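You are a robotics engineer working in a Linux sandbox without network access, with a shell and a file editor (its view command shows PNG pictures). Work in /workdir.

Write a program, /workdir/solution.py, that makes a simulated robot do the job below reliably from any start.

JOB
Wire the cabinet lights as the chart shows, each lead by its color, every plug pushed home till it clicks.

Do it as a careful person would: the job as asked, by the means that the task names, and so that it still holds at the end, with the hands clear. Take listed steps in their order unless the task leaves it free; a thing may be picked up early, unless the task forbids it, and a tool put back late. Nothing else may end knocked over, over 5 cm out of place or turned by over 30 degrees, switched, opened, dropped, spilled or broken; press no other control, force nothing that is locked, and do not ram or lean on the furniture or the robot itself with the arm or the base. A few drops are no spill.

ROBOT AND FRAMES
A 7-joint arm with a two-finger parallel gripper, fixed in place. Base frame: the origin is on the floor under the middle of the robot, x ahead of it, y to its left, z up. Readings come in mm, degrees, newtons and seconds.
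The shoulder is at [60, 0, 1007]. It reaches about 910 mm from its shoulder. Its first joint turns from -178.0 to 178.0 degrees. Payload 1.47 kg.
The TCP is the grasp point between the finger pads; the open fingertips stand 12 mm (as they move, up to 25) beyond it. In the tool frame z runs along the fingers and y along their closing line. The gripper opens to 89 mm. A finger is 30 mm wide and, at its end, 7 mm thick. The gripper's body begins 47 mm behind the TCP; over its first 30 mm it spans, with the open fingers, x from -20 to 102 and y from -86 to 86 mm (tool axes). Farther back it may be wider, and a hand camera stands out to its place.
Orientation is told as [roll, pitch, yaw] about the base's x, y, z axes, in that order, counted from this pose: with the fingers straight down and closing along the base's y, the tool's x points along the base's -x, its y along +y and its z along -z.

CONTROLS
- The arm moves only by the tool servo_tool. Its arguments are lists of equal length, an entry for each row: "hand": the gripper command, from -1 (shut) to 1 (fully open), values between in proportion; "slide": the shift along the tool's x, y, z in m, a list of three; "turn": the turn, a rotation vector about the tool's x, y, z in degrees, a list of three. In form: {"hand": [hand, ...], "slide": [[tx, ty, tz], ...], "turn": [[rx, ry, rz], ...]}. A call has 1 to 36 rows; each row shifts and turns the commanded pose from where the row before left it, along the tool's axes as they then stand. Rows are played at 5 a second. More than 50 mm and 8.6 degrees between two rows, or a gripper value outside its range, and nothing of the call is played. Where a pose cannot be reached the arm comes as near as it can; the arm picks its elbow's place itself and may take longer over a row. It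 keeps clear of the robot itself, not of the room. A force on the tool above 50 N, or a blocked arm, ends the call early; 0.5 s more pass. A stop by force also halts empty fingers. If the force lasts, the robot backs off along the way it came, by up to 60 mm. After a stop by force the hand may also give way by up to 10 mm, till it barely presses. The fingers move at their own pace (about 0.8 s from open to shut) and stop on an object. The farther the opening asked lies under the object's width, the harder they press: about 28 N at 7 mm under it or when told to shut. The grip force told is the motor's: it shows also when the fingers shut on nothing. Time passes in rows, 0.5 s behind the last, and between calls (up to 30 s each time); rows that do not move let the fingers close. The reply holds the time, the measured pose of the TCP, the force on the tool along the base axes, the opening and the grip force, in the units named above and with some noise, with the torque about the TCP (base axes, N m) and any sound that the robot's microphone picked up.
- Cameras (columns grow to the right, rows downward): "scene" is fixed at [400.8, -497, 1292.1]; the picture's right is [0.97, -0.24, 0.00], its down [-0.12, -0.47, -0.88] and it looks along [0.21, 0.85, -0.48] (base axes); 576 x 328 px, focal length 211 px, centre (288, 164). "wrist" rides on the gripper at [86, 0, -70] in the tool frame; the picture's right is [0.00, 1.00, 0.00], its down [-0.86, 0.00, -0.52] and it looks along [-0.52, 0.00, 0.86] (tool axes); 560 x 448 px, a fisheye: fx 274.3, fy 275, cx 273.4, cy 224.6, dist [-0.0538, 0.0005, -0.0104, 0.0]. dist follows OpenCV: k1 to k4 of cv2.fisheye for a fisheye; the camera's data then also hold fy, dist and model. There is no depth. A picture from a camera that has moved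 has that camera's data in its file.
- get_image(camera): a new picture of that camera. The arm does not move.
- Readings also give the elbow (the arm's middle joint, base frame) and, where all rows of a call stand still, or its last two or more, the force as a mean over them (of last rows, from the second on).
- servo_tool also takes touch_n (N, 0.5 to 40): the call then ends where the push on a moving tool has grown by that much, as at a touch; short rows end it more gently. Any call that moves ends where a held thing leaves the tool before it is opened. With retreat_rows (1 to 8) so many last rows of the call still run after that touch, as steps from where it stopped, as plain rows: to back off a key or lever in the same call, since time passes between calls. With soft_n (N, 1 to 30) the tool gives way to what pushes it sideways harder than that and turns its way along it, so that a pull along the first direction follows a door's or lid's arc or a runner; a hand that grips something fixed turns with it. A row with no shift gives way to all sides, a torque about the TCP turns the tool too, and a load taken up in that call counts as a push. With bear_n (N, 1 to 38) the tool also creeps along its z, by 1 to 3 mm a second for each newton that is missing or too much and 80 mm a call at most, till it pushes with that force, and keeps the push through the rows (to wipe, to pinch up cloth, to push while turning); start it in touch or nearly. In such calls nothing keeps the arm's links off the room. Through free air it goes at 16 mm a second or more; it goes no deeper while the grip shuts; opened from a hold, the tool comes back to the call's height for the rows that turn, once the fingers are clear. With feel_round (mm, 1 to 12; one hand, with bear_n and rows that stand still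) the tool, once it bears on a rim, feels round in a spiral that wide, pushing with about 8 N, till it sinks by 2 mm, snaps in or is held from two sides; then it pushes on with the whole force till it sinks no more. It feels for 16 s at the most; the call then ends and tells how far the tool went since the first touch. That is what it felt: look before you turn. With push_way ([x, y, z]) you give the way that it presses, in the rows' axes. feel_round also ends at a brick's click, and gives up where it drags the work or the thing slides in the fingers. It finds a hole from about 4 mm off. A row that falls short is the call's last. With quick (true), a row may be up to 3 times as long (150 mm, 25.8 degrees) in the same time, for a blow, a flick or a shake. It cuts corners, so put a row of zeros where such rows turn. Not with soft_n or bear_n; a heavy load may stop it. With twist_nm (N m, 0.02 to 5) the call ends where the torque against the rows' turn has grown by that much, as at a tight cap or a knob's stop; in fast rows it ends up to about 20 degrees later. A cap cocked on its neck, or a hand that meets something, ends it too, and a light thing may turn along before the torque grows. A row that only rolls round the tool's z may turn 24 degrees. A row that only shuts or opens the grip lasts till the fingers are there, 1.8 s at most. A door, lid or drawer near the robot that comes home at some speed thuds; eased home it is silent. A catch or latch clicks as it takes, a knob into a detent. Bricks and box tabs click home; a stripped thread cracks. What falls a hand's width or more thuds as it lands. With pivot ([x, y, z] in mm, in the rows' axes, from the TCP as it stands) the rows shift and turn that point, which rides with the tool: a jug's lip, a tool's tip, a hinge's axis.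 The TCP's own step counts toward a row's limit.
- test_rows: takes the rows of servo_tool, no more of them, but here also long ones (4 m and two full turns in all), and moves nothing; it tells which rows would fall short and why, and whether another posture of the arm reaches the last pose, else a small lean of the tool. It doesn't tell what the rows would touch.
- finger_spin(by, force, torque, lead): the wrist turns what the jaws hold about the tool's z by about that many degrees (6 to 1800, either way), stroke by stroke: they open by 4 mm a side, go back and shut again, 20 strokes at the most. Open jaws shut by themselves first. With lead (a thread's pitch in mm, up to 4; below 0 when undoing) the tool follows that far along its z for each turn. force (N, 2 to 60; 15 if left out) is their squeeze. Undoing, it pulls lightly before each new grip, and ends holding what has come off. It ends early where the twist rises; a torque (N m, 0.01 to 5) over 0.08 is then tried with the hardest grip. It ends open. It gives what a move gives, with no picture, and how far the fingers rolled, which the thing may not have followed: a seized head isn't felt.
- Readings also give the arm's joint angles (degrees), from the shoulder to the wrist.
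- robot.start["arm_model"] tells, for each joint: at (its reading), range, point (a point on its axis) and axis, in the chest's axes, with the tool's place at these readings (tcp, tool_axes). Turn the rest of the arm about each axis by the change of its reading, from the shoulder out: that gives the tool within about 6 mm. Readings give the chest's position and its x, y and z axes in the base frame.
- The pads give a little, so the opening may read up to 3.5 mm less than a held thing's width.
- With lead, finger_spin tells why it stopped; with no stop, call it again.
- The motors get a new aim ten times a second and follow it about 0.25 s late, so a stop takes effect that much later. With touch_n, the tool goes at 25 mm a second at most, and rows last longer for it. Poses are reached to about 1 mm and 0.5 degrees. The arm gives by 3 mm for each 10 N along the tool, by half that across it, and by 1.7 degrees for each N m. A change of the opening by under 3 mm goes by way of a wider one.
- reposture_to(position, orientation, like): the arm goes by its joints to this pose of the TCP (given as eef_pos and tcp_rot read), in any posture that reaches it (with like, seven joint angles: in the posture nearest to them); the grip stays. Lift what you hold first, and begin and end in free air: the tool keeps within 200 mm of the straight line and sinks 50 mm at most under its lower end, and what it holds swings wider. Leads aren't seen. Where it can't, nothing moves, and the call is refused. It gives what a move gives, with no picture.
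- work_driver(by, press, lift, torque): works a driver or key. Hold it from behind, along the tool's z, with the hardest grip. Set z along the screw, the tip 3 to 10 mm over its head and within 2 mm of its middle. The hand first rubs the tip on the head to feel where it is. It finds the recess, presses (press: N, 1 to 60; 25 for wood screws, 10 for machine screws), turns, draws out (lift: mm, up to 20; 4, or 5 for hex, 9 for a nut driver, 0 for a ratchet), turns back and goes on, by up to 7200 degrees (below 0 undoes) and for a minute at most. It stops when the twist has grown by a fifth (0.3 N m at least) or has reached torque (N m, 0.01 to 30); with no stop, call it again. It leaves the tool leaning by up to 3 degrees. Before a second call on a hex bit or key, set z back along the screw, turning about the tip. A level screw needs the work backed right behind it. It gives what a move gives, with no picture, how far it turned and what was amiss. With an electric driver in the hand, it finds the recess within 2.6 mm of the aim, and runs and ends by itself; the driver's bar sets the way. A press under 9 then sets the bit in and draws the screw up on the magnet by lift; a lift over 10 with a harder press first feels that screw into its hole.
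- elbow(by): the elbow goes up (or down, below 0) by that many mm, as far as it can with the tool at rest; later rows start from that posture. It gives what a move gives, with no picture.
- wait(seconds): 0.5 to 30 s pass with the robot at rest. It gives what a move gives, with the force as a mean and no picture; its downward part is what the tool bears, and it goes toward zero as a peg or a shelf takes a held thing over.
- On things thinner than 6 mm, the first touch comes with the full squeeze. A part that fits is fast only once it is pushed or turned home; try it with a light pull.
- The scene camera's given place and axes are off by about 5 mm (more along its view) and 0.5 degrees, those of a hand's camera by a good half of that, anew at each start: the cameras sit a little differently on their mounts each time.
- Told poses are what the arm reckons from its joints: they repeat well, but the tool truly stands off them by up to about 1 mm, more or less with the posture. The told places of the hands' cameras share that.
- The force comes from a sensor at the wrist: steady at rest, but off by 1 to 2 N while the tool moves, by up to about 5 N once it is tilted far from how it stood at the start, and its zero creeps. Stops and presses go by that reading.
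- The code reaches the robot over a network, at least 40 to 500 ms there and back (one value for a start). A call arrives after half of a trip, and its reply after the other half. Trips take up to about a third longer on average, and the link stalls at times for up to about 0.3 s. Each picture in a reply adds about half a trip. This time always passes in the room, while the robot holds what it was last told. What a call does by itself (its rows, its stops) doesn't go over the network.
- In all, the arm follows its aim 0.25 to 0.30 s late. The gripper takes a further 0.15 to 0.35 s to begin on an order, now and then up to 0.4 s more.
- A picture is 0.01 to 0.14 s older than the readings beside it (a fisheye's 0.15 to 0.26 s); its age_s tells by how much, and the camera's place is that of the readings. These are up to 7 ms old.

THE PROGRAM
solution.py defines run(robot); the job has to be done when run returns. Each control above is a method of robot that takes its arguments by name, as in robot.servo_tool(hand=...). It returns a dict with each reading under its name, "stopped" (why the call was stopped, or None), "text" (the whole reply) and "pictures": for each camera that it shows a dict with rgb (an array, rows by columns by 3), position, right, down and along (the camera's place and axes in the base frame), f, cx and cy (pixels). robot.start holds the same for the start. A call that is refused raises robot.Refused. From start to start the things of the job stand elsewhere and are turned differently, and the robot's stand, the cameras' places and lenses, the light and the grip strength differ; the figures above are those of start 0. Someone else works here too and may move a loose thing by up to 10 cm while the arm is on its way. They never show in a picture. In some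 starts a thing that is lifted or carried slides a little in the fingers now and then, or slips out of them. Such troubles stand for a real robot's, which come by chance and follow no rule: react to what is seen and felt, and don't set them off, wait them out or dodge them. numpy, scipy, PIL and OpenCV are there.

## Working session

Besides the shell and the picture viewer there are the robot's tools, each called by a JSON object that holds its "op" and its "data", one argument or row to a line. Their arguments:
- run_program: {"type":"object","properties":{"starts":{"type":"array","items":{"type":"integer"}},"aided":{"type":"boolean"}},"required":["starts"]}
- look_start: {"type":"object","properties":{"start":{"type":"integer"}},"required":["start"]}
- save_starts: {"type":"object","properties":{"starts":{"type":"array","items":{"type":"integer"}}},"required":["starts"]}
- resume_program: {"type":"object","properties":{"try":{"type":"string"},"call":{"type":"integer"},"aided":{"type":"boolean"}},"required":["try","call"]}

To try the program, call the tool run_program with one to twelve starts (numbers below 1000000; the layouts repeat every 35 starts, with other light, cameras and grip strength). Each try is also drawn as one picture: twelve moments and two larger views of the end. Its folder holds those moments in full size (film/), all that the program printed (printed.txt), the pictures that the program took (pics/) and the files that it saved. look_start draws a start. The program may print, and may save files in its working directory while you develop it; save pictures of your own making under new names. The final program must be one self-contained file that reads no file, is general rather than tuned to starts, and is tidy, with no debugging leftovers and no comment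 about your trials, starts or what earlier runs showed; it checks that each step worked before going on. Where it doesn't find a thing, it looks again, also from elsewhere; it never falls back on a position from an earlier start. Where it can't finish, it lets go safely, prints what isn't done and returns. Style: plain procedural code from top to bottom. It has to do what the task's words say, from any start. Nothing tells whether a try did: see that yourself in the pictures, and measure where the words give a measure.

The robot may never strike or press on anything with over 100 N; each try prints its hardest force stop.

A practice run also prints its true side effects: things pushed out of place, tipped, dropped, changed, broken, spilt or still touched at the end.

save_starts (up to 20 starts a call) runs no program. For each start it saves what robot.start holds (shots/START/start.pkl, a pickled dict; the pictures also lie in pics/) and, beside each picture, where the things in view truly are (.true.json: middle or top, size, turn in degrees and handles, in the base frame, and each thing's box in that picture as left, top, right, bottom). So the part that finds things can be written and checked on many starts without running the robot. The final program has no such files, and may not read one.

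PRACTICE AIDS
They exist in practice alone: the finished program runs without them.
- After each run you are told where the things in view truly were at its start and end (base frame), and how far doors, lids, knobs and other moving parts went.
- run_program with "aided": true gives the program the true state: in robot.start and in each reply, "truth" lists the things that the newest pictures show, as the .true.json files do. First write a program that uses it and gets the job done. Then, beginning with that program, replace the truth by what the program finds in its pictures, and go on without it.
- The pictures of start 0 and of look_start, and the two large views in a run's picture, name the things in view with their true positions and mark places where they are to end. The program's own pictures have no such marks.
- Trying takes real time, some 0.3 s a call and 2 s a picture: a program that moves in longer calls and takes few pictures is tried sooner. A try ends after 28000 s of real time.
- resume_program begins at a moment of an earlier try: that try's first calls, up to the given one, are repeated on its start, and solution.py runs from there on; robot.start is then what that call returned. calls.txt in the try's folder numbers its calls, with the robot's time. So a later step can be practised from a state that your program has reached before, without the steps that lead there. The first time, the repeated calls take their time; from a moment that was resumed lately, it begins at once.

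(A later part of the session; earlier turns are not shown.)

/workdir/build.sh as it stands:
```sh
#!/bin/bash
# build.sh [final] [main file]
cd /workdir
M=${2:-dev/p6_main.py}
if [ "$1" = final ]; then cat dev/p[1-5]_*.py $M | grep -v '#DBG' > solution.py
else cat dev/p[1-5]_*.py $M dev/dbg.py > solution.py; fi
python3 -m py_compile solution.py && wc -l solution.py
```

```bash
cd /workdir && cat dev/p6_main.py dev/dbg.py; cat dev/brief.sh
```

```text
# ---------------------------------------------------------------- looking round

def find_bench(arm):
    """Look round for the strip and measure it, and the camera's mount, from close by."""
    pictures = []
    for direction in (50, 25, 75, 0, 100, -25, -50, 125):
        pictures.append(look(arm, outward_pose(arm, SHOULDER + 470 * plug_axes(direction)[0] - 100 * UP, 18)))
        pictures[-1]["spots"] = dark_spots(pictures[-1])
        if len(pictures) < 3:
            continue
        for guess in [strip for picture in pictures for strip in guess_strips(picture)[:2]]:
            bench, mount, seen = fit_strip(pictures, guess, arm.mount)
            if seen >= 6:
                for u in (-200, 0, 220):
                    pictures.append(look(arm, outward_pose(arm, on_bench(bench, u, -85, 90), 12)))
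                    pictures[-1]["spots"] = dark_spots(pictures[-1])
                bench, arm.mount, seen = fit_strip(pictures, np.append(bench.origin, bench.heading), mount)
                note("strip", uv(bench.origin), bench.heading, arm.mount, seen)  #DBG
                return bench
    return None


def read_chart(arm, bench):
    """The colour of lead that the chart gives each socket."""
    for u, v, z in ((0, 0, 260), (-90, -20, 240), (90, -20, 270), (0, -100, 240)):
        view = look(arm, outward_pose(arm, on_bench(bench, u, v, z), 40))
        keep("chart", view)  #DBG
        colors = chart_colors(view, bench)
        if colors:
            return dict(zip(SOCKETS, colors))
    return None


def survey(arm, bench, shift, wanted):
    """Views of the bench in front of the strip, and the loose plugs in them, of each colour as many as wanted."""
    us = np.array([-220, 40, 300]) + shift[0]
    views, found = [], []
    for u in us if in_bench(bench, arm.pose[0])[0] < us[1] else us[::-1]:
        views.append(look(arm, outward_pose(arm, on_bench(bench, u, -140 + shift[1], 190))))
        keep("survey", views[-1])  #DBG
        found += [(plug.match - np.linalg.norm(plug.centre - views[-1]["eye"]) / 2000, plug)
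                  for plug in plugs_in_view(views[-1], bench)]
    plugs = []
    for _, plug in sorted(found, key=lambda entry: -entry[0]):
        mates = [other for other in plugs if other.color == plug.color]
        if len(mates) < wanted[plug.color] and all(np.linalg.norm(mate.centre - plug.centre) > 15 for mate in mates):
            plugs.append(plug)
    note("survey", *[f"{p.color[0]}({in_bench(bench, p.centre)[0]:.0f},{in_bench(bench, p.centre)[1]:.0f},{wrap(p.heading - bench.heading):.0f},{p.match:.2f})" for p in sorted(plugs, key=lambda p: p.color)])  #DBG
    return views, sorted(plugs, key=lambda plug: in_bench(bench, plug.centre)[0])


# ---------------------------------------------------------------- choosing the next plug

def cable_course(bench, job):
    """Roughly where the lead will lie, in u and v, once this plug is in its socket."""
    u, share = SOCKETS[job.socket], np.linspace(0, 1, 40)[:, None]
    if job.last:
        span = SOCKETS[job.other_socket] - u
        depth = 0.58 * LEAD_LENGTH - 0.4 * abs(span)
        return np.hstack([u + span * (1 - np.cos(np.pi * share)) / 2, -depth * np.sin(np.pi * share) ** 0.7])
    bend = in_bench(bench, job.plug.centre - 130 * plug_axes(job.plug.heading)[0])[:2]
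    return (1 - share) ** 2 * np.array([u, -20]) + 2 * share * (1 - share) * [u, -90] + share ** 2 * bend


def job_margin(bench, job, side):
    return min(wrist_margin(job.plug.centre, job.plug.heading, side),
               wrist_margin(on_bench(bench, SOCKETS[job.socket], -20, 0), bench.heading, side))


def graspable(views, bench, plug):
    return (lean_to_reach(plug.centre + 60 * UP, plug.heading) is not None
            and not in_the_way(views, bench, plug.color, plug.centre, plug.heading, 9))


def choose_job(arm, bench, wiring, seated, views, plugs, tries):
    """The plug and socket to do next: a free plug whose lead won't bury or drag other plugs."""
    pairs = {color: [name for name in SOCKETS if wiring[name] == color] for color in COLORS}
    jobs = []
    for color, pair in pairs.items():
        empty = [name for name in pair if name not in seated]
        loose = [plug for plug in plugs if plug.color == color]
        for k, plug in enumerate(loose):
            place = in_bench(bench, plug.centre)
            socket = empty[k] if len(empty) == len(loose) else min(empty, key=lambda n: abs(SOCKETS[n] - place[0]))
            other_socket = pair[1 - pair.index(socket)]
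            job = SimpleNamespace(plug=plug, socket=socket, other_socket=other_socket, last=len(empty) == 1)
            mates = [mate.centre for mate in loose if mate is not plug]
            job.other_end = in_bench(bench, mates[0])[:2] if mates else np.array([SOCKETS[other_socket], -20])
            course = cable_course(bench, job)
            gaps = [np.linalg.norm(course - in_bench(bench, other.centre)[:2], axis=1).min()
                    for other in plugs if other is not plug]
            buries = sum(np.clip((45 - gap) / 25, 0, 1) for gap in gaps)
            drags = 0 if job.last else max(0, np.linalg.norm(job.other_end - [SOCKETS[socket], 0]) - 230) / 80
            spans = any(SOCKETS[pair[0]] < SOCKETS[a] and SOCKETS[b] < SOCKETS[pair[1]] and not {a, b} <= seated
                        for a, b in pairs.values())
            job.cost = (buries + drags + 4 * spans + 1.5 * (not graspable(views, bench, plug)) + tries[socket]
                        + 0.2 * (job_margin(bench, job, wrist_side(arm)) < -10))
            jobs.append(job)
    note("jobs", *[f"{j.socket}:{j.cost:.1f}" for j in jobs])  #DBG
    return min(jobs, key=lambda job: job.cost, default=None)


# ---------------------------------------------------------------- handling plugs

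def grip_at(lean):
    """How to hold a plug at its rear with this lean: its middle lies ahead of the TCP and below it."""
    c, s = np.cos(np.radians(lean)), np.sin(np.radians(lean))
    tip_height = max(1.5, 5.2 - lean / 4)
    return SimpleNamespace(lean=lean, ahead=FINGER_REACH * s + FINGER_HALF_WIDTH * c + 3.5 - PLUG_LENGTH / 2,
                           below=FINGER_REACH * c + FINGER_HALF_WIDTH * s + tip_height - PLUG_WIDTH / 2)


def holding_pose(centre, heading, grip):
    return centre - grip.ahead * plug_axes(heading)[0] + grip.below * UP, tool_axes(heading, grip.lean)


def socket_pose(bench, socket, grip, gap):
    """The hand's pose with its plug in line with a socket, the plug's body gap short of the face."""
    centre = on_bench(bench, SOCKETS[socket], -gap - PLUG_LENGTH / 2, SOCKET_HEIGHT)
    return holding_pose(centre, bench.heading, grip)


def holds_plug(arm):
    return abs(arm.reply["gripper_width"] - PLUG_WIDTH) < 0.6 and arm.reply["gripper_force"] > 10


def let_go(arm, bench):
    """Ease off, open the fingers and rise clear of everything."""
    move(arm, measured_pose(arm.reply), step=5)
    move(arm, opening=PICK_OPENING + 2, rest=2)
    height = in_bench(bench, arm.pose[0])[2]
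    move(arm, shifted(arm.pose, max(10, CARRY_HEIGHT + 40 - height) * UP), step=20)


def pick_up(arm, bench, plug, first_view, lean):
    """Take a plug and lift it; gives the grip, or None with the hand empty."""
    grip = grip_at(lean)
    view = look(arm, shifted(holding_pose(plug.centre, plug.heading, grip), 45 * UP), PICK_OPENING)
    keep("hover", view)  #DBG
    plug = fit_plug([first_view, view], plug.color, plug.centre)
    if plug is None:
        return None
    note("plug", plug.color, in_bench(bench, plug.centre), wrap(plug.heading - bench.heading), plug.pitch, plug.match, "lean", lean)  #DBG
    centre = np.append(plug.centre[:2], bench.origin[2] + PLUG_WIDTH / 2)
    pose = holding_pose(centre, plug.heading, grip)
    if move(arm, shifted(pose, 30 * UP), pose, step=5, touch_n=3):
        move(arm, opening=0, rest=2)
        grip.below = arm.reply["eef_pos"][2] - centre[2]
        lift = shifted(pose, (CARRY_HEIGHT - PLUG_WIDTH / 2) * UP)
        if holds_plug(arm) and move(arm, lift, step=5, touch_n=5) and holds_plug(arm):
            snapshot(arm, "held")  #DBG
            return grip
    note("PICK FAILED")  #DBG
    let_go(arm, bench)
    return None


def push_home(arm, bench, socket, grip):
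    """Push the held plug in till it clicks, feeling for the hole if it meets the face; else draw it back."""
    arm.clicked = False
    move(arm, socket_pose(bench, socket, grip, -9), step=2, rest=1, touch_n=22)
    note("depth", in_bench(bench, measured_pose(arm.reply)[0]) - in_bench(bench, socket_pose(bench, socket, grip, 0)[0]), arm.clicked)  #DBG
    if not arm.clicked and holds_plug(arm):
        note("FEEL")  #DBG
        move(arm, rest=3, bear_n=22, feel_round=6, push_way=(arm.pose[1].T @ bench.axes[1]).tolist())
    if not arm.clicked:
        move(arm, socket_pose(bench, socket, grip, 30), step=5)
    return arm.clicked


def plug_in(arm, bench, job, grip):
    """Carry the held plug over everything to its socket and push it home; False if that fails."""
    pin = PIN[job.plug.color]
    above = shifted(socket_pose(bench, job.socket, grip, pin + 16), (CARRY_HEIGHT - SOCKET_HEIGHT) * UP)
    before = socket_pose(bench, job.socket, grip, pin + 5)
    return (travel(arm, above, step=10, touch_n=5) and move(arm, before, step=5, touch_n=5) and holds_plug(arm)
            and not snapshot(arm, "before")  #DBG
            and push_home(arm, bench, job.socket, grip))


def lay_down(arm, bench, views, job, grip):
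    """Put the held plug on a clear spot near its socket, with slack in its lead, pointing at the strip."""
    u = SOCKETS[job.socket]
    spots = [np.array([u + du, v]) for du in range(-160, 161, 20) for v in range(-170, -50, 20)]
    spots.sort(key=lambda s: np.linalg.norm(s - [u, -70]) + 3 * max(0, np.linalg.norm(s - job.other_end) - 210))
    centres = (on_bench(bench, *spot, PLUG_WIDTH / 2 + 1) for spot in spots)
    centre = next((c for c in centres if on_free_bench(bench, c, 45)
                   and not in_the_way(views, bench, job.plug.color, c, bench.heading, 2)), job.plug.centre)
    side = wrist_side(arm)
    heading = bearing(centre) - side * max(-10, wrist_margin(centre, bench.heading, side))
    pose = holding_pose(centre, heading, grip)
    note("LAY DOWN", in_bench(bench, centre), wrap(heading - bench.heading))  #DBG
    lift = pose[0][2] + CARRY_HEIGHT - PLUG_WIDTH / 2
    move(arm, (np.append(arm.pose[0][:2], lift), arm.pose[1]), step=5, touch_n=5)
    if travel(arm, (np.append(pose[0][:2], lift), pose[1]), step=10, touch_n=5) or holds_plug(arm):
        move(arm, (np.append(arm.pose[0][:2], pose[0][2]), arm.pose[1]), step=5, touch_n=3)


def pull_free(arm, bench, views, plug):
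    """Take a plug's cable where it lies open and draw the plug to there; False if it is nowhere open."""
    for length, point, heading in follow_cable(views, bench, plug):
        goal = point - length * plug_axes(heading)[0]
        if wrist_margin(point, heading, wrist_side(arm)) < -5:
            heading += 180
        if (length > 35 and on_free_bench(bench, point, 30) and lean_to_reach(point + 60 * UP, heading) == 3
                and not in_the_way(views, bench, plug.color, point, heading, 2)):
            break
    else:
        return False
    note("PULL FREE", plug.color, length, in_bench(bench, point), in_bench(bench, goal), wrap(heading - bench.heading))  #DBG
    pose = point + (FINGER_REACH - 3) * UP, tool_axes(heading)
    travel(arm, shifted(pose, 70 * UP), opening=PICK_OPENING - 4)
    snapshot(arm, "cable")  #DBG
    move(arm, shifted(pose, 6 * UP), step=5, touch_n=3) and move(arm, shifted(pose, -3 * UP), step=1, touch_n=3)
    move(arm, opening=0, rest=2)
    if 1 < arm.reply["gripper_width"] < 8:
        move(arm, shifted(pose, 14 * UP), shifted(pose, goal - point + 14 * UP), step=5, touch_n=5)
    let_go(arm, bench)
    return True


def connect(arm, bench, views, job):
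    """Work on one plug: free it, or turn it for the wrist, or plug it in; True once it is home."""
    view = look_down_on(arm, job.plug.centre, PICK_OPENING)
    keep("top", view)  #DBG
    job.plug = plug = fit_plug([view], job.plug.color, job.plug.centre)
    if plug is None:
        return False
    views = views + [view]
    if not graspable(views, bench, plug) and pull_free(arm, bench, views, plug):
        return False
    side = wrist_side(arm)
    margins = {s: job_margin(bench, job, s) for s in (side, -side)}
    direct = max(margins.values()) > LEAST_WRIST_MARGIN
    if not direct:
        margins = {s: wrist_margin(plug.centre, plug.heading, s) for s in margins}
    note("job", plug.color, job.socket, side, margins, direct)  #DBG
    if margins[side] < min(-10, margins[-side]):
        change_wrist_side(arm, bench)
    mouth = on_bench(bench, SOCKETS[job.socket], -20, CARRY_HEIGHT)
    lean = max(lean_to_reach(plug.centre + 60 * UP, plug.heading) or 21, lean_to_reach(mouth, bench.heading) or 21)
    grip = pick_up(arm, bench, plug, view, lean)
    if grip is None:
        return False
    done = direct and plug_in(arm, bench, job, grip)
    if not done and arm.reply["gripper_width"] > 1:
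        lay_down(arm, bench, views, job, grip)
    let_go(arm, bench)
    return done


def press_again(arm, bench, socket, gap):
    """Take a plug that stands out of its socket and push it home."""
    note("PRESS AGAIN", socket, gap)  #DBG
    mouth = on_bench(bench, SOCKETS[socket], -20, CARRY_HEIGHT)
    if wrist_margin(mouth, bench.heading, wrist_side(arm)) < -10:
        change_wrist_side(arm, bench)
    grip = grip_at(lean_to_reach(mouth, bench.heading) or 21)
    pose = socket_pose(bench, socket, grip, gap)
    travel(arm, shifted(pose, 50 * UP), opening=PICK_OPENING + 2)
    if move(arm, pose, step=5, touch_n=3) and move(arm, opening=0, rest=2) and holds_plug(arm):
        move(arm, socket_pose(bench, socket, grip, -9), step=2, rest=1, touch_n=22)
    let_go(arm, bench)


def inspect(arm, bench, wiring):
    """The sockets whose plug is seen to be home; one that stands out is pushed home first."""
    seated = set()
    for socket, u in SOCKETS.items():
        for again in (True, False):
            view = look_down_on(arm, on_bench(bench, u, -25, SOCKET_HEIGHT))
            keep("inspect", view)  #DBG
            gap = gap_at_socket(view, bench, wiring[socket], u)
            if gap is None or gap < 1.5 or not again:
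                break
            press_again(arm, bench, socket, gap)
        if gap is not None:
            seated.add(socket)
    return seated


# ---------------------------------------------------------------- the job

def run(robot):
    robot = recorded(robot)  #DBG
    arm = SimpleNamespace(robot=robot, reply=robot.start, pose=measured_pose(robot.start), hand=1.0,
                          mount=np.zeros(6), clicked=False)
    bench = find_bench(arm)
    set_bench(bench)  #DBG
    wiring = bench and read_chart(arm, bench)
    if not wiring:
        print("Nothing is wired: the " + ("chart could not be read." if bench else "sockets were not found."))
        return

    seated, tries, misses = set(), Counter(), 0
    shifts = [(0, 0), (70, -50), (-70, 40), (130, 0)]
    while misses < len(shifts) and sum(tries.values()) < 20:
        wanted = Counter(color for socket, color in wiring.items() if socket not in seated)
        views, plugs = survey(arm, bench, shifts[misses], wanted)
        job = choose_job(arm, bench, wiring, seated, views, plugs, tries)
        misses = 0 if job else misses + 1
        if job and connect(arm, bench, views, job):
            seated.add(job.socket)
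        elif job:
            tries[job.socket] += 0.5
        if len(seated) == len(SOCKETS) or misses == 2:
            seated = inspect(arm, bench, wiring)
            if len(seated) == len(SOCKETS):
                break

    survey(arm, bench, (0, 0), Counter(wiring.values()))  #DBG
    travel(arm, outward_pose(arm, on_bench(bench, 0, -140, 200)), opening=FULL_OPENING)
    missing = [f"{wiring[socket]} in {socket}" for socket in SOCKETS if socket not in seated]
    print("Not plugged in: " + ", ".join(missing) if missing else "All eight plugs are home.")




import pickle as _pk, atexit as _ae
np.set_printoptions(suppress=True, precision=1, linewidth=200)
_D = SimpleNamespace(log=open("log.txt", "w"), bench=None, n=0, calls=0, truth=None)
def note(*a):
    print(f"[{_D.calls}]", *[round(float(x), 2) if isinstance(x, (float, np.floating)) else x for x in a], file=_D.log, flush=True)
def uv(p):
    return np.array([(p[0] - p[1]) / 2 ** .5, (p[0] + p[1]) / 2 ** .5, p[2]])
def set_bench(b):
    _D.bench = b
def keep(name, view):
    _D.n += 1
    v = {k: x for k, x in view.items() if k not in ("labels", "wood", "hidden", "rgb")}
    v["png"] = cv2.imencode(".png", view["rgb"])[1]
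    with open("views.pkl", "ab") as f:
        _pk.dump(dict(name=name, view=v, bench=_D.bench and vars(_D.bench), truth=_D.truth, call=_D.calls, last=_D.last), f)
def recorded(robot):
    def wrapper(name):
        def call(**kw):
            r = getattr(robot, name)(**kw)
            _D.calls += 1
            if "truth" in r: _D.truth = r["truth"]
            if "eef_pos" in r:
                _D.last = {k: x for k, x in r.items() if k not in ("pictures", "truth")}
                p = np.array(r["eef_pos"]); f = np.array(r["wrist_force"])
                if _D.bench: p = _D.bench.axes @ (p - _D.bench.origin); f = _D.bench.axes @ f
                extra = {k: x for k, x in r.items() if k not in ("text", "time_s", "eef_pos", "tcp_rot", "wrist_force", "moment", "gripper_width", "gripper_force", "joint angles", "elbow", "chest position", "chest axes", "truth", "pictures", "mean force") and "joints allow" not in k and not k.startswith("stopped in") and x}
                extra = {k[:12]: (x.replace("stopped in ", "")[:70] if isinstance(x, str) else x) for k, x in extra.items()}
                opts = {k: x for k, x in kw.items() if k not in ("hand", "slide", "turn", "push_way", "like", "position", "orientation")}
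                j = r["joint angles"]
                note("  .", name[:5], len(kw.get("hand", [])), opts or "", f"t={r['time_s']}", p, r["tcp_rot"], "F", f, "w", r["gripper_width"], r["gripper_force"], "j", round(j[2]), round(j[6]), extra or "")
            return r
        return call
    return SimpleNamespace(start=robot.start, Refused=robot.Refused, **{n: wrapper(n) for n in ("servo_tool", "get_image", "reposture_to", "test_rows", "wait", "elbow")})

def snapshot(arm, name):
    keep(name, mounted(arm.robot.get_image(camera="wrist")["pictures"]["wrist"], arm.mount))
#!/bin/bash
for r in "$@"; do echo "== $r"; grep -v "^\[[0-9]*\]   \. " $r/log.txt | sed 's/np.float64//g; s/\([0-9]\.[0-9]\)[0-9]\{5,\}/\1/g' | cut -c1-200 | awk '/ gap /{g=g" "$5"/"$6; next} {if(g){print "gaps",g; g=""} print}'; done
```

```bash
cd /workdir && ./build.sh && ls runs
```

```text
882 solution.py
002_start1
004_start0
005_start0
006_start0
006_start1
006_start11
006_start14
006_start2
006_start21
006_start3
006_start4
006_start5
006_start6
006_start7
006_start9
007_start0
008_start0
009_start0
010_start0
010_start13
010_start14
010_start4
```

{"op": "run_program", "data": {
  "starts": [12,20,29,30,33,34,27,1]
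}}

```text
start 12: the program ran to its end; ended at 346 s after 207 calls; force stops 0; side effects: none; picture: runs/011_start12/film.png
truly, at the start (base frame, mm): red lead middle [99.0, 541.0, 743.0]; red plug middle [188.0, 625.0, 747.0], turned -79.0 degrees; red plug middle [212.0, 496.0, 747.0], turned -79.0 degrees; green lead middle [301.0, 348.0, 744.0]; green plug middle [329.0, 472.0, 747.0], turned -46.0 degrees; green plug middle [420.0, 375.0, 747.0], turned -44.0 degrees; yellow lead middle [303.0, 346.0, 743.0]; yellow plug middle [384.0, 442.0, 747.0], turned -72.0 degrees; yellow plug middle [419.0, 314.0, 747.0], turned -72.0 degrees; blue lead middle [516.0, 52.0, 743.0]; blue plug middle [551.0, 169.0, 747.0], turned -49.0 degrees; blue plug middle [638.0, 69.0, 747.0], turned -49.0 degrees
truly, at the end (base frame, mm): red lead middle [279.0, 469.0, 757.0]; red plug middle [270.0, 609.0, 776.0], turned -45.0 degrees; red plug middle [418.0, 461.0, 776.0], turned -45.0 degrees; green lead middle [341.0, 400.0, 757.0]; green plug middle [353.0, 530.0, 776.0], turned -45.0 degrees; green plug middle [448.0, 434.0, 776.0], turned -45.0 degrees; yellow lead middle [451.0, 308.0, 759.0]; yellow plug middle [503.0, 376.0, 776.0], turned -45.0 degrees; yellow plug middle [577.0, 302.0, 776.0], turned -45.0 degrees; blue lead middle [533.0, 251.0, 767.0]; blue plug middle [475.0, 404.0, 776.0], turned -45.0 degrees; blue plug middle [687.0, 192.0, 776.0], turned -45.0 degrees; wiring chart middle [722.0, 566.0, 873.0], turned -43.0 degrees
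All eight plugs are home.

start 20: the program ran to its end; ended at 342 s after 207 calls; force stops 0; side effects: none; picture: runs/011_start20/film.png
truly, at the start (base frame, mm): red lead middle [133.0, 537.0, 743.0]; red plug middle [193.0, 644.0, 747.0], turned -62.0 degrees; red plug middle [256.0, 528.0, 747.0], turned -62.0 degrees; green lead middle [261.0, 387.0, 743.0]; green plug middle [302.0, 505.0, 747.0], turned -51.0 degrees; green plug middle [384.0, 401.0, 747.0], turned -51.0 degrees; yellow lead middle [279.0, 315.0, 744.0]; yellow plug middle [344.0, 420.0, 747.0], turned -64.0 degrees; yellow plug middle [401.0, 301.0, 747.0], turned -64.0 degrees; blue lead middle [458.0, 210.0, 743.0]; blue plug middle [544.0, 296.0, 747.0], turned -78.0 degrees; blue plug middle [573.0, 167.0, 747.0], turned -78.0 degrees
truly, at the end (base frame, mm): red lead middle [242.0, 505.0, 759.0]; red plug middle [234.0, 645.0, 776.0], turned -45.0 degrees; red plug middle [383.0, 496.0, 776.0], turned -45.0 degrees; green lead middle [290.0, 446.0, 757.0]; green plug middle [317.0, 565.0, 776.0], turned -45.0 degrees; green plug middle [413.0, 470.0, 776.0], turned -45.0 degrees; yellow lead middle [431.0, 303.0, 757.0]; yellow plug middle [468.0, 411.0, 776.0], turned -45.0 degrees; yellow plug middle [542.0, 337.0, 776.0], turned -45.0 degrees; blue lead middle [497.0, 286.0, 768.0]; blue plug middle [440.0, 440.0, 776.0], turned -45.0 degrees; blue plug middle [652.0, 228.0, 776.0], turned -45.0 degrees; wiring chart middle [642.0, 609.0, 873.0], turned -41.0 degrees
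All eight plugs are home.

start 29: the program ran to its end; ended at 374 s after 224 calls; force stops 0; side effects: none; picture: runs/011_start29/film.png
truly, at the start (base frame, mm): red lead middle [100.0, 439.0, 742.0]; red plug middle [93.0, 561.0, 747.0], turned -29.0 degrees; red plug middle [208.0, 497.0, 747.0], turned -29.0 degrees; green lead middle [316.0, 271.0, 744.0]; green plug middle [343.0, 393.0, 747.0], turned -45.0 degrees; green plug middle [437.0, 300.0, 747.0], turned -45.0 degrees; yellow lead middle [297.0, 388.0, 743.0]; yellow plug middle [374.0, 484.0, 747.0], turned -71.0 degrees; yellow plug middle [416.0, 359.0, 747.0], turned -71.0 degrees; blue lead middle [503.0, 92.0, 743.0]; blue plug middle [537.0, 210.0, 747.0], turned -49.0 degrees; blue plug middle [625.0, 110.0, 747.0], turned -49.0 degrees
truly, at the end (base frame, mm): red lead middle [242.0, 504.0, 759.0]; red plug middle [234.0, 645.0, 776.0], turned -45.0 degrees; red plug middle [383.0, 496.0, 776.0], turned -45.0 degrees; green lead middle [293.0, 443.0, 757.0]; green plug middle [317.0, 565.0, 776.0], turned -45.0 degrees; green plug middle [413.0, 470.0, 776.0], turned -45.0 degrees; yellow lead middle [430.0, 306.0, 756.0]; yellow plug middle [468.0, 411.0, 776.0], turned -45.0 degrees; yellow plug middle [542.0, 337.0, 776.0], turned -45.0 degrees; blue lead middle [497.0, 286.0, 767.0]; blue plug middle [440.0, 440.0, 776.0], turned -45.0 degrees; blue plug middle [652.0, 228.0, 776.0], turned -45.0 degrees; wiring chart middle [629.0, 684.0, 873.0], turned -42.0 degrees
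All eight plugs are home.

start 30: the program ran to its end; ended at 367 s after 211 calls; force stops 0; side effects: none; picture: runs/011_start30/film.png
truly, at the start (base frame, mm): red lead middle [183.0, 419.0, 743.0]; red plug middle [239.0, 528.0, 747.0], turned -60.0 degrees; red plug middle [305.0, 414.0, 747.0], turned -60.0 degrees; green lead middle [392.0, 215.0, 744.0]; green plug middle [355.0, 337.0, 747.0], turned -15.0 degrees; green plug middle [482.0, 299.0, 747.0], turned -17.0 degrees; yellow lead middle [371.0, 170.0, 742.0]; yellow plug middle [407.0, 288.0, 747.0], turned -44.0 degrees; yellow plug middle [491.0, 190.0, 747.0], turned -48.0 degrees; blue lead middle [657.0, 11.0, 743.0]; blue plug middle [664.0, 133.0, 747.0], turned -36.0 degrees; blue plug middle [771.0, 55.0, 747.0], turned -36.0 degrees
truly, at the end (base frame, mm): red lead middle [349.0, 398.0, 757.0]; red plug middle [340.0, 539.0, 776.0], turned -45.0 degrees; red plug middle [489.0, 390.0, 776.0], turned -45.0 degrees; green lead middle [411.0, 330.0, 756.0]; green plug middle [423.0, 459.0, 776.0], turned -45.0 degrees; green plug middle [519.0, 364.0, 776.0], turned -45.0 degrees; yellow lead middle [522.0, 238.0, 758.0]; yellow plug middle [574.0, 305.0, 776.0], turned -45.0 degrees; yellow plug middle [648.0, 231.0, 776.0], turned -45.0 degrees; blue lead middle [604.0, 180.0, 766.0]; blue plug middle [546.0, 334.0, 776.0], turned -45.0 degrees; blue plug middle [758.0, 122.0, 776.0], turned -45.0 degrees; wiring chart middle [746.0, 546.0, 873.0], turned -47.0 degrees
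All eight plugs are home.

start 33: the program ran to its end; ended at 484 s after 226 calls; force stops 0; side effects: none; picture: runs/011_start33/film.png
truly, at the start (base frame, mm): red lead middle [267.0, 370.0, 743.0]; red plug middle [220.0, 484.0, 747.0], turned -10.0 degrees; red plug middle [350.0, 461.0, 747.0], turned -10.0 degrees; green lead middle [432.0, 220.0, 744.0]; green plug middle [455.0, 342.0, 747.0], turned -43.0 degrees; green plug middle [552.0, 253.0, 747.0], turned -43.0 degrees; yellow lead middle [524.0, 141.0, 743.0]; yellow plug middle [503.0, 262.0, 747.0], turned -24.0 degrees; yellow plug middle [625.0, 210.0, 747.0], turned -23.0 degrees; blue lead middle [683.0, 56.0, 743.0]; blue plug middle [729.0, 169.0, 747.0], turned -55.0 degrees; blue plug middle [806.0, 62.0, 747.0], turned -55.0 degrees
truly, at the end (base frame, mm): red lead middle [384.0, 434.0, 759.0]; red plug middle [376.0, 574.0, 776.0], turned -45.0 degrees; red plug middle [524.0, 425.0, 776.0], turned -45.0 degrees; green lead middle [433.0, 374.0, 757.0]; green plug middle [459.0, 494.0, 776.0], turned -45.0 degrees; green plug middle [554.0, 398.0, 776.0], turned -45.0 degrees; yellow lead middle [575.0, 230.0, 756.0]; yellow plug middle [609.0, 341.0, 776.0], turned -45.0 degrees; yellow plug middle [684.0, 266.0, 776.0], turned -45.0 degrees; blue lead middle [639.0, 215.0, 768.0]; blue plug middle [581.0, 369.0, 776.0], turned -45.0 degrees; blue plug middle [793.0, 157.0, 776.0], turned -45.0 degrees; wiring chart middle [726.0, 636.0, 873.0], turned -33.0 degrees
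All eight plugs are home.

start 34: the program ran to its end; ended at 431 s after 224 calls; force stops 0; side effects: none; picture: runs/011_start34/film.png
truly, at the start (base frame, mm): red lead middle [87.0, 425.0, 741.0]; red plug middle [169.0, 516.0, 747.0], turned -74.0 degrees; red plug middle [204.0, 389.0, 747.0], turned -74.0 degrees; green lead middle [263.0, 430.0, 743.0]; green plug middle [283.0, 556.0, 747.0], turned -44.0 degrees; green plug middle [378.0, 465.0, 747.0], turned -44.0 degrees; yellow lead middle [396.0, 241.0, 743.0]; yellow plug middle [487.0, 324.0, 747.0], turned -80.0 degrees; yellow plug middle [509.0, 193.0, 747.0], turned -80.0 degrees; blue lead middle [401.0, 89.0, 739.0]; blue plug middle [451.0, 200.0, 747.0], turned -56.0 degrees; blue plug middle [523.0, 90.0, 747.0], turned -57.0 degrees; leg socket middle [704.0, -95.0, 758.0], turned -45.0 degrees
truly, at the end (base frame, mm): red lead middle [278.0, 469.0, 759.0]; red plug middle [270.0, 609.0, 776.0], turned -45.0 degrees; red plug middle [418.0, 461.0, 776.0], turned -45.0 degrees; green lead middle [332.0, 405.0, 757.0]; green plug middle [353.0, 530.0, 776.0], turned -45.0 degrees; green plug middle [448.0, 434.0, 776.0], turned -45.0 degrees; yellow lead middle [468.0, 267.0, 756.0]; yellow plug middle [503.0, 376.0, 776.0], turned -45.0 degrees; yellow plug middle [577.0, 302.0, 776.0], turned -45.0 degrees; blue lead middle [533.0, 250.0, 767.0]; blue plug middle [475.0, 404.0, 776.0], turned -45.0 degrees; blue plug middle [687.0, 192.0, 776.0], turned -45.0 degrees; wiring chart middle [745.0, 525.0, 873.0], turned -33.0 degrees
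All eight plugs are home.

start 27: the program ran to its end; ended at 370 s after 209 calls; force stops 0; side effects: none; picture: runs/011_start27/film.png
truly, at the start (base frame, mm): red lead middle [335.0, 367.0, 744.0]; red plug middle [390.0, 477.0, 747.0], turned -59.0 degrees; red plug middle [456.0, 363.0, 747.0], turned -58.0 degrees; green lead middle [342.0, 317.0, 743.0]; green plug middle [425.0, 410.0, 747.0], turned -74.0 degrees; green plug middle [461.0, 283.0, 747.0], turned -74.0 degrees; yellow lead middle [533.0, 209.0, 743.0]; yellow plug middle [588.0, 319.0, 747.0], turned -59.0 degrees; yellow plug middle [655.0, 205.0, 747.0], turned -59.0 degrees; blue lead middle [674.0, 59.0, 743.0]; blue plug middle [727.0, 170.0, 747.0], turned -58.0 degrees; blue plug middle [797.0, 58.0, 747.0], turned -58.0 degrees
truly, at the end (base frame, mm): red lead middle [383.0, 434.0, 759.0]; red plug middle [376.0, 574.0, 776.0], turned -45.0 degrees; red plug middle [524.0, 426.0, 776.0], turned -45.0 degrees; green lead middle [435.0, 372.0, 757.0]; green plug middle [459.0, 494.0, 776.0], turned -45.0 degrees; green plug middle [554.0, 399.0, 776.0], turned -45.0 degrees; yellow lead middle [573.0, 232.0, 757.0]; yellow plug middle [609.0, 341.0, 776.0], turned -45.0 degrees; yellow plug middle [684.0, 266.0, 776.0], turned -45.0 degrees; blue lead middle [639.0, 215.0, 768.0]; blue plug middle [581.0, 369.0, 776.0], turned -45.0 degrees; blue plug middle [793.0, 157.0, 776.0], turned -45.0 degrees; wiring chart middle [790.0, 506.0, 873.0], turned -47.0 degrees
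All eight plugs are home.

start 1: the program ran to its end; ended at 388 s after 228 calls; force stops 0; side effects: none; picture: runs/011_start1/film.png
truly, at the start (base frame, mm): red lead middle [271.0, 370.0, 743.0]; red plug middle [347.0, 467.0, 747.0], turned -70.0 degrees; red plug middle [391.0, 343.0, 747.0], turned -70.0 degrees; green lead middle [359.0, 322.0, 743.0]; green plug middle [378.0, 440.0, 747.0], turned -38.0 degrees; green plug middle [482.0, 358.0, 747.0], turned -38.0 degrees; yellow lead middle [375.0, 139.0, 742.0]; yellow plug middle [393.0, 260.0, 747.0], turned -41.0 degrees; yellow plug middle [492.0, 174.0, 747.0], turned -41.0 degrees; blue lead middle [550.0, 30.0, 743.0]; blue plug middle [541.0, 152.0, 747.0], turned -28.0 degrees; blue plug middle [657.0, 90.0, 747.0], turned -28.0 degrees; wiring chart middle [690.0, 587.0, 873.0], turned -53.0 degrees
truly, at the end (base frame, mm): red lead middle [349.0, 399.0, 756.0]; red plug middle [341.0, 539.0, 776.0], turned -45.0 degrees; red plug middle [489.0, 390.0, 776.0], turned -45.0 degrees; green lead middle [393.0, 344.0, 758.0]; green plug middle [423.0, 459.0, 776.0], turned -45.0 degrees; green plug middle [519.0, 364.0, 776.0], turned -45.0 degrees; yellow lead middle [538.0, 197.0, 757.0]; yellow plug middle [574.0, 305.0, 776.0], turned -45.0 degrees; yellow plug middle [648.0, 231.0, 776.0], turned -45.0 degrees; blue lead middle [603.0, 180.0, 768.0]; blue plug middle [546.0, 334.0, 776.0], turned -45.0 degrees; blue plug middle [758.0, 122.0, 776.0], turned -45.0 degrees; wiring chart middle [690.0, 587.0, 873.0], turned -53.0 degrees
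All eight plugs are home.
```

```bash
cd /workdir && for r in runs/011_*; do echo "== $r"; dev/brief.sh $r | grep -E "PULL|LAY|FEEL|PICK|PRESS|chart|gaps|False" | cut -c1-220; grep -c stopped $r/log.txt; done
```

```text
== runs/011_start1
[14] chart [((1, 2, 1, 2, 4, 3, 3, 4), 171), ((1, 1, 2, 2, 4, 3, 3, 4), 2)]
[175] PULL FREE blue 46.0 [ 161.  -187.5    3. ] [ 182.1 -228.4    3. ] 27.3
gaps  -1.25/0.88 -0.25/0.88 0.25/0.86 -0.25/0.88 -0.75/0.85 -0.25/0.86 -0.5/0.86 -2.0/0.88
7
== runs/011_start12
[14] chart [((1, 2, 1, 2, 4, 3, 3, 4), 145), ((4, 1, 2, 1, 2, 4, 3, 3), 14)]
gaps  -1.75/0.84 -1.0/0.86 0.25/0.87 -0.25/0.86 -0.75/0.83 0.25/0.84 0.25/0.82 0.0/0.86
8
== runs/011_start20
[14] chart [((1, 2, 1, 2, 4, 3, 3, 4), 97), ((4, 1, 2, 1, 2, 4, 3, 3), 19), ((1, 1, 2, 2, 4, 3, 3, 4), 3)]
gaps  -2.0/0.86 -1.5/0.87 -0.5/0.87 -1.0/0.88 -1.0/0.85 -0.25/0.86 -0.25/0.84 -1.0/0.86
5
== runs/011_start27
[14] chart [((1, 2, 1, 2, 4, 3, 3, 4), 201), ((1, 2, 1, 2, 4, 4, 3, 3), 1)]
gaps  -0.5/0.86 -0.75/0.88 0.0/0.87 -1.5/0.89 -1.25/0.86 -0.5/0.88 -0.5/0.88 -1.5/0.89
7
== runs/011_start29
[14] chart [((1, 2, 1, 2, 4, 3, 3, 4), 115), ((4, 1, 2, 1, 2, 4, 3, 3), 21)]
[127] PULL FREE yellow 130.0 [   8.  -140.8    3. ] [ 102.1 -230.5    3. ] -133.61
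gaps  -1.25/0.86 -0.5/0.88 0.25/0.88 -0.75/0.88 -0.75/0.85 0.25/0.86 0.0/0.85 -0.5/0.87
6
== runs/011_start30
[14] chart [((1, 2, 1, 2, 4, 3, 3, 4), 162), ((1, 1, 2, 2, 4, 3, 3, 4), 1)]
gaps  -2.25/0.86 -1.75/0.86 -1.0/0.87 -1.5/0.86 -1.75/0.81 -0.75/0.83 -1.0/0.82 -2.25/0.87
7
== runs/011_start33
[14] chart [((1, 2, 1, 2, 4, 3, 3, 4), 170), ((1, 1, 2, 2, 4, 3, 3, 4), 1)]
[25] PICK FAILED
[90] depth [ 0.6 -2.6  0.5] False
[90] FEEL
gaps  -1.5/0.85 -1.25/0.87 -0.25/0.87 -0.5/0.86 -1.0/0.83 0.25/0.83 0.0/0.83 -1.5/0.85
9
== runs/011_start34
[14] chart [((1, 2, 1, 2, 4, 3, 3, 4), 177), ((2, 1, 1, 2, 4, 3, 3, 4), 1)]
[171] PULL FREE blue 46.0 [ 170.4 -166.7    3. ] [ 193.1 -206.7    3. ] 29.59
gaps  -1.75/0.86 -1.0/0.86 -0.25/0.86 -0.75/0.86 -0.75/0.86 0.0/0.86 0.0/0.86 -1.0/0.88
8
```

```bash
cd /workdir && python3 dev/viz.py e runs/011_start12 runs/011_start20 runs/011_start29 runs/011_start30 runs/011_start33 runs/011_start34 runs/011_start27 runs/011_start1; cat dev/viz.py
```

```text
import sys,pickle,cv2,numpy as np
from types import SimpleNamespace
sys.path.insert(0,'/workdir/tmp')
from mont import mont
exec(''.join(open('/workdir/dev/'+f).read() for f in ['p1_head.py','p2_cam.py','p3_strip.py','p4_plugs.py']))
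def note(*a): pass
def bench_grid(bench,us,vs,z): return on_bench(bench,us,vs[:,None],z)
def views(run):
    out=[]
    with open(run+'/views.pkl','rb') as f:
        while True:
            try: d=pickle.load(f)
            except EOFError: return out
            d['view']['rgb']=cv2.imdecode(d['view']['png'],1); d['bench']=d['bench'] and SimpleNamespace(**d['bench']); out.append(d)
def mosaic(ds,cell=1.6):
    g=bench_grid(ds[0]['bench'],np.arange(-400,520,cell),np.arange(40,-330,-cell),6.0)
    best=np.full(g.shape[:2],1e9);im=np.zeros(g.shape,'u1')
    for d in ds:
        v=d['view'];hid=hidden_by_gripper(v,np.zeros(6),d['last']['gripper_width'])
        px=project(v,g).astype('f4')
        c=cv2.remap(v['rgb'],px[...,0],px[...,1],cv2.INTER_LINEAR)
        dist=np.linalg.norm(g-v['eye'],axis=2)+1000.*sample(v,hid.astype('u1'),g,1)
        m=dist<best;best[m]=dist[m];im[m]=c[m]
    im=im[:,:,::-1].copy();cv2.putText(im,str(ds[0]['call']),(3,im.shape[0]-5),0,.6,(0,255,255),2);return im
def surveys(run):
    V=views(run);G=[];cur=[]
    for d in V+[dict(name='')]:
        if d['name']=='survey' and not (cur and d['call']-cur[-1]['call']>4): cur.append(d)
        else:
            if cur: G.append(cur)
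            cur=[d] if d['name']=='survey' else []
    return G
if __name__=='__main__':
    mode=sys.argv[1]
    if mode=='s':
        G=surveys(sys.argv[2])
        if len(sys.argv)>3: G=[G[int(i)] for i in sys.argv[3].split(',')]
        cv2.imwrite('/workdir/tmp/show.png',mont([mosaic(g) for g in G],3))
    if mode=='e':
        ims=[]
        for r in sys.argv[2:]:
            im=mosaic(surveys(r)[-1]);cv2.putText(im,r.split('start')[-1],(480,225),0,.7,(0,255,255),2);ims.append(im)
        cv2.imwrite('/workdir/tmp/show.png',mont(ims,3))
    if mode=='v':
        names=sys.argv[3].split(',');lo,hi=[int(x) for x in sys.argv[4].split(',')];x0,y0,x1,y1=[int(x) for x in sys.argv[5].split(',')];sc=float(sys.argv[6])
        ims=[]
        for d in views(sys.argv[2]):
            if (d['name'] in names or names==['all']) and lo<=d['call']<=hi:
                im=cv2.resize(d['view']['rgb'][y0:y1,x0:x1,::-1],None,fx=sc,fy=sc,interpolation=cv2.INTER_CUBIC);cv2.putText(im,f"{d['call']} {d['name']}",(3,15),0,.5,(0,255,255),1);ims.append(im)
        cv2.imwrite('/workdir/tmp/show.png',mont(ims,min(len(ims),max(1,1700//ims[0].shape[1]))))
```

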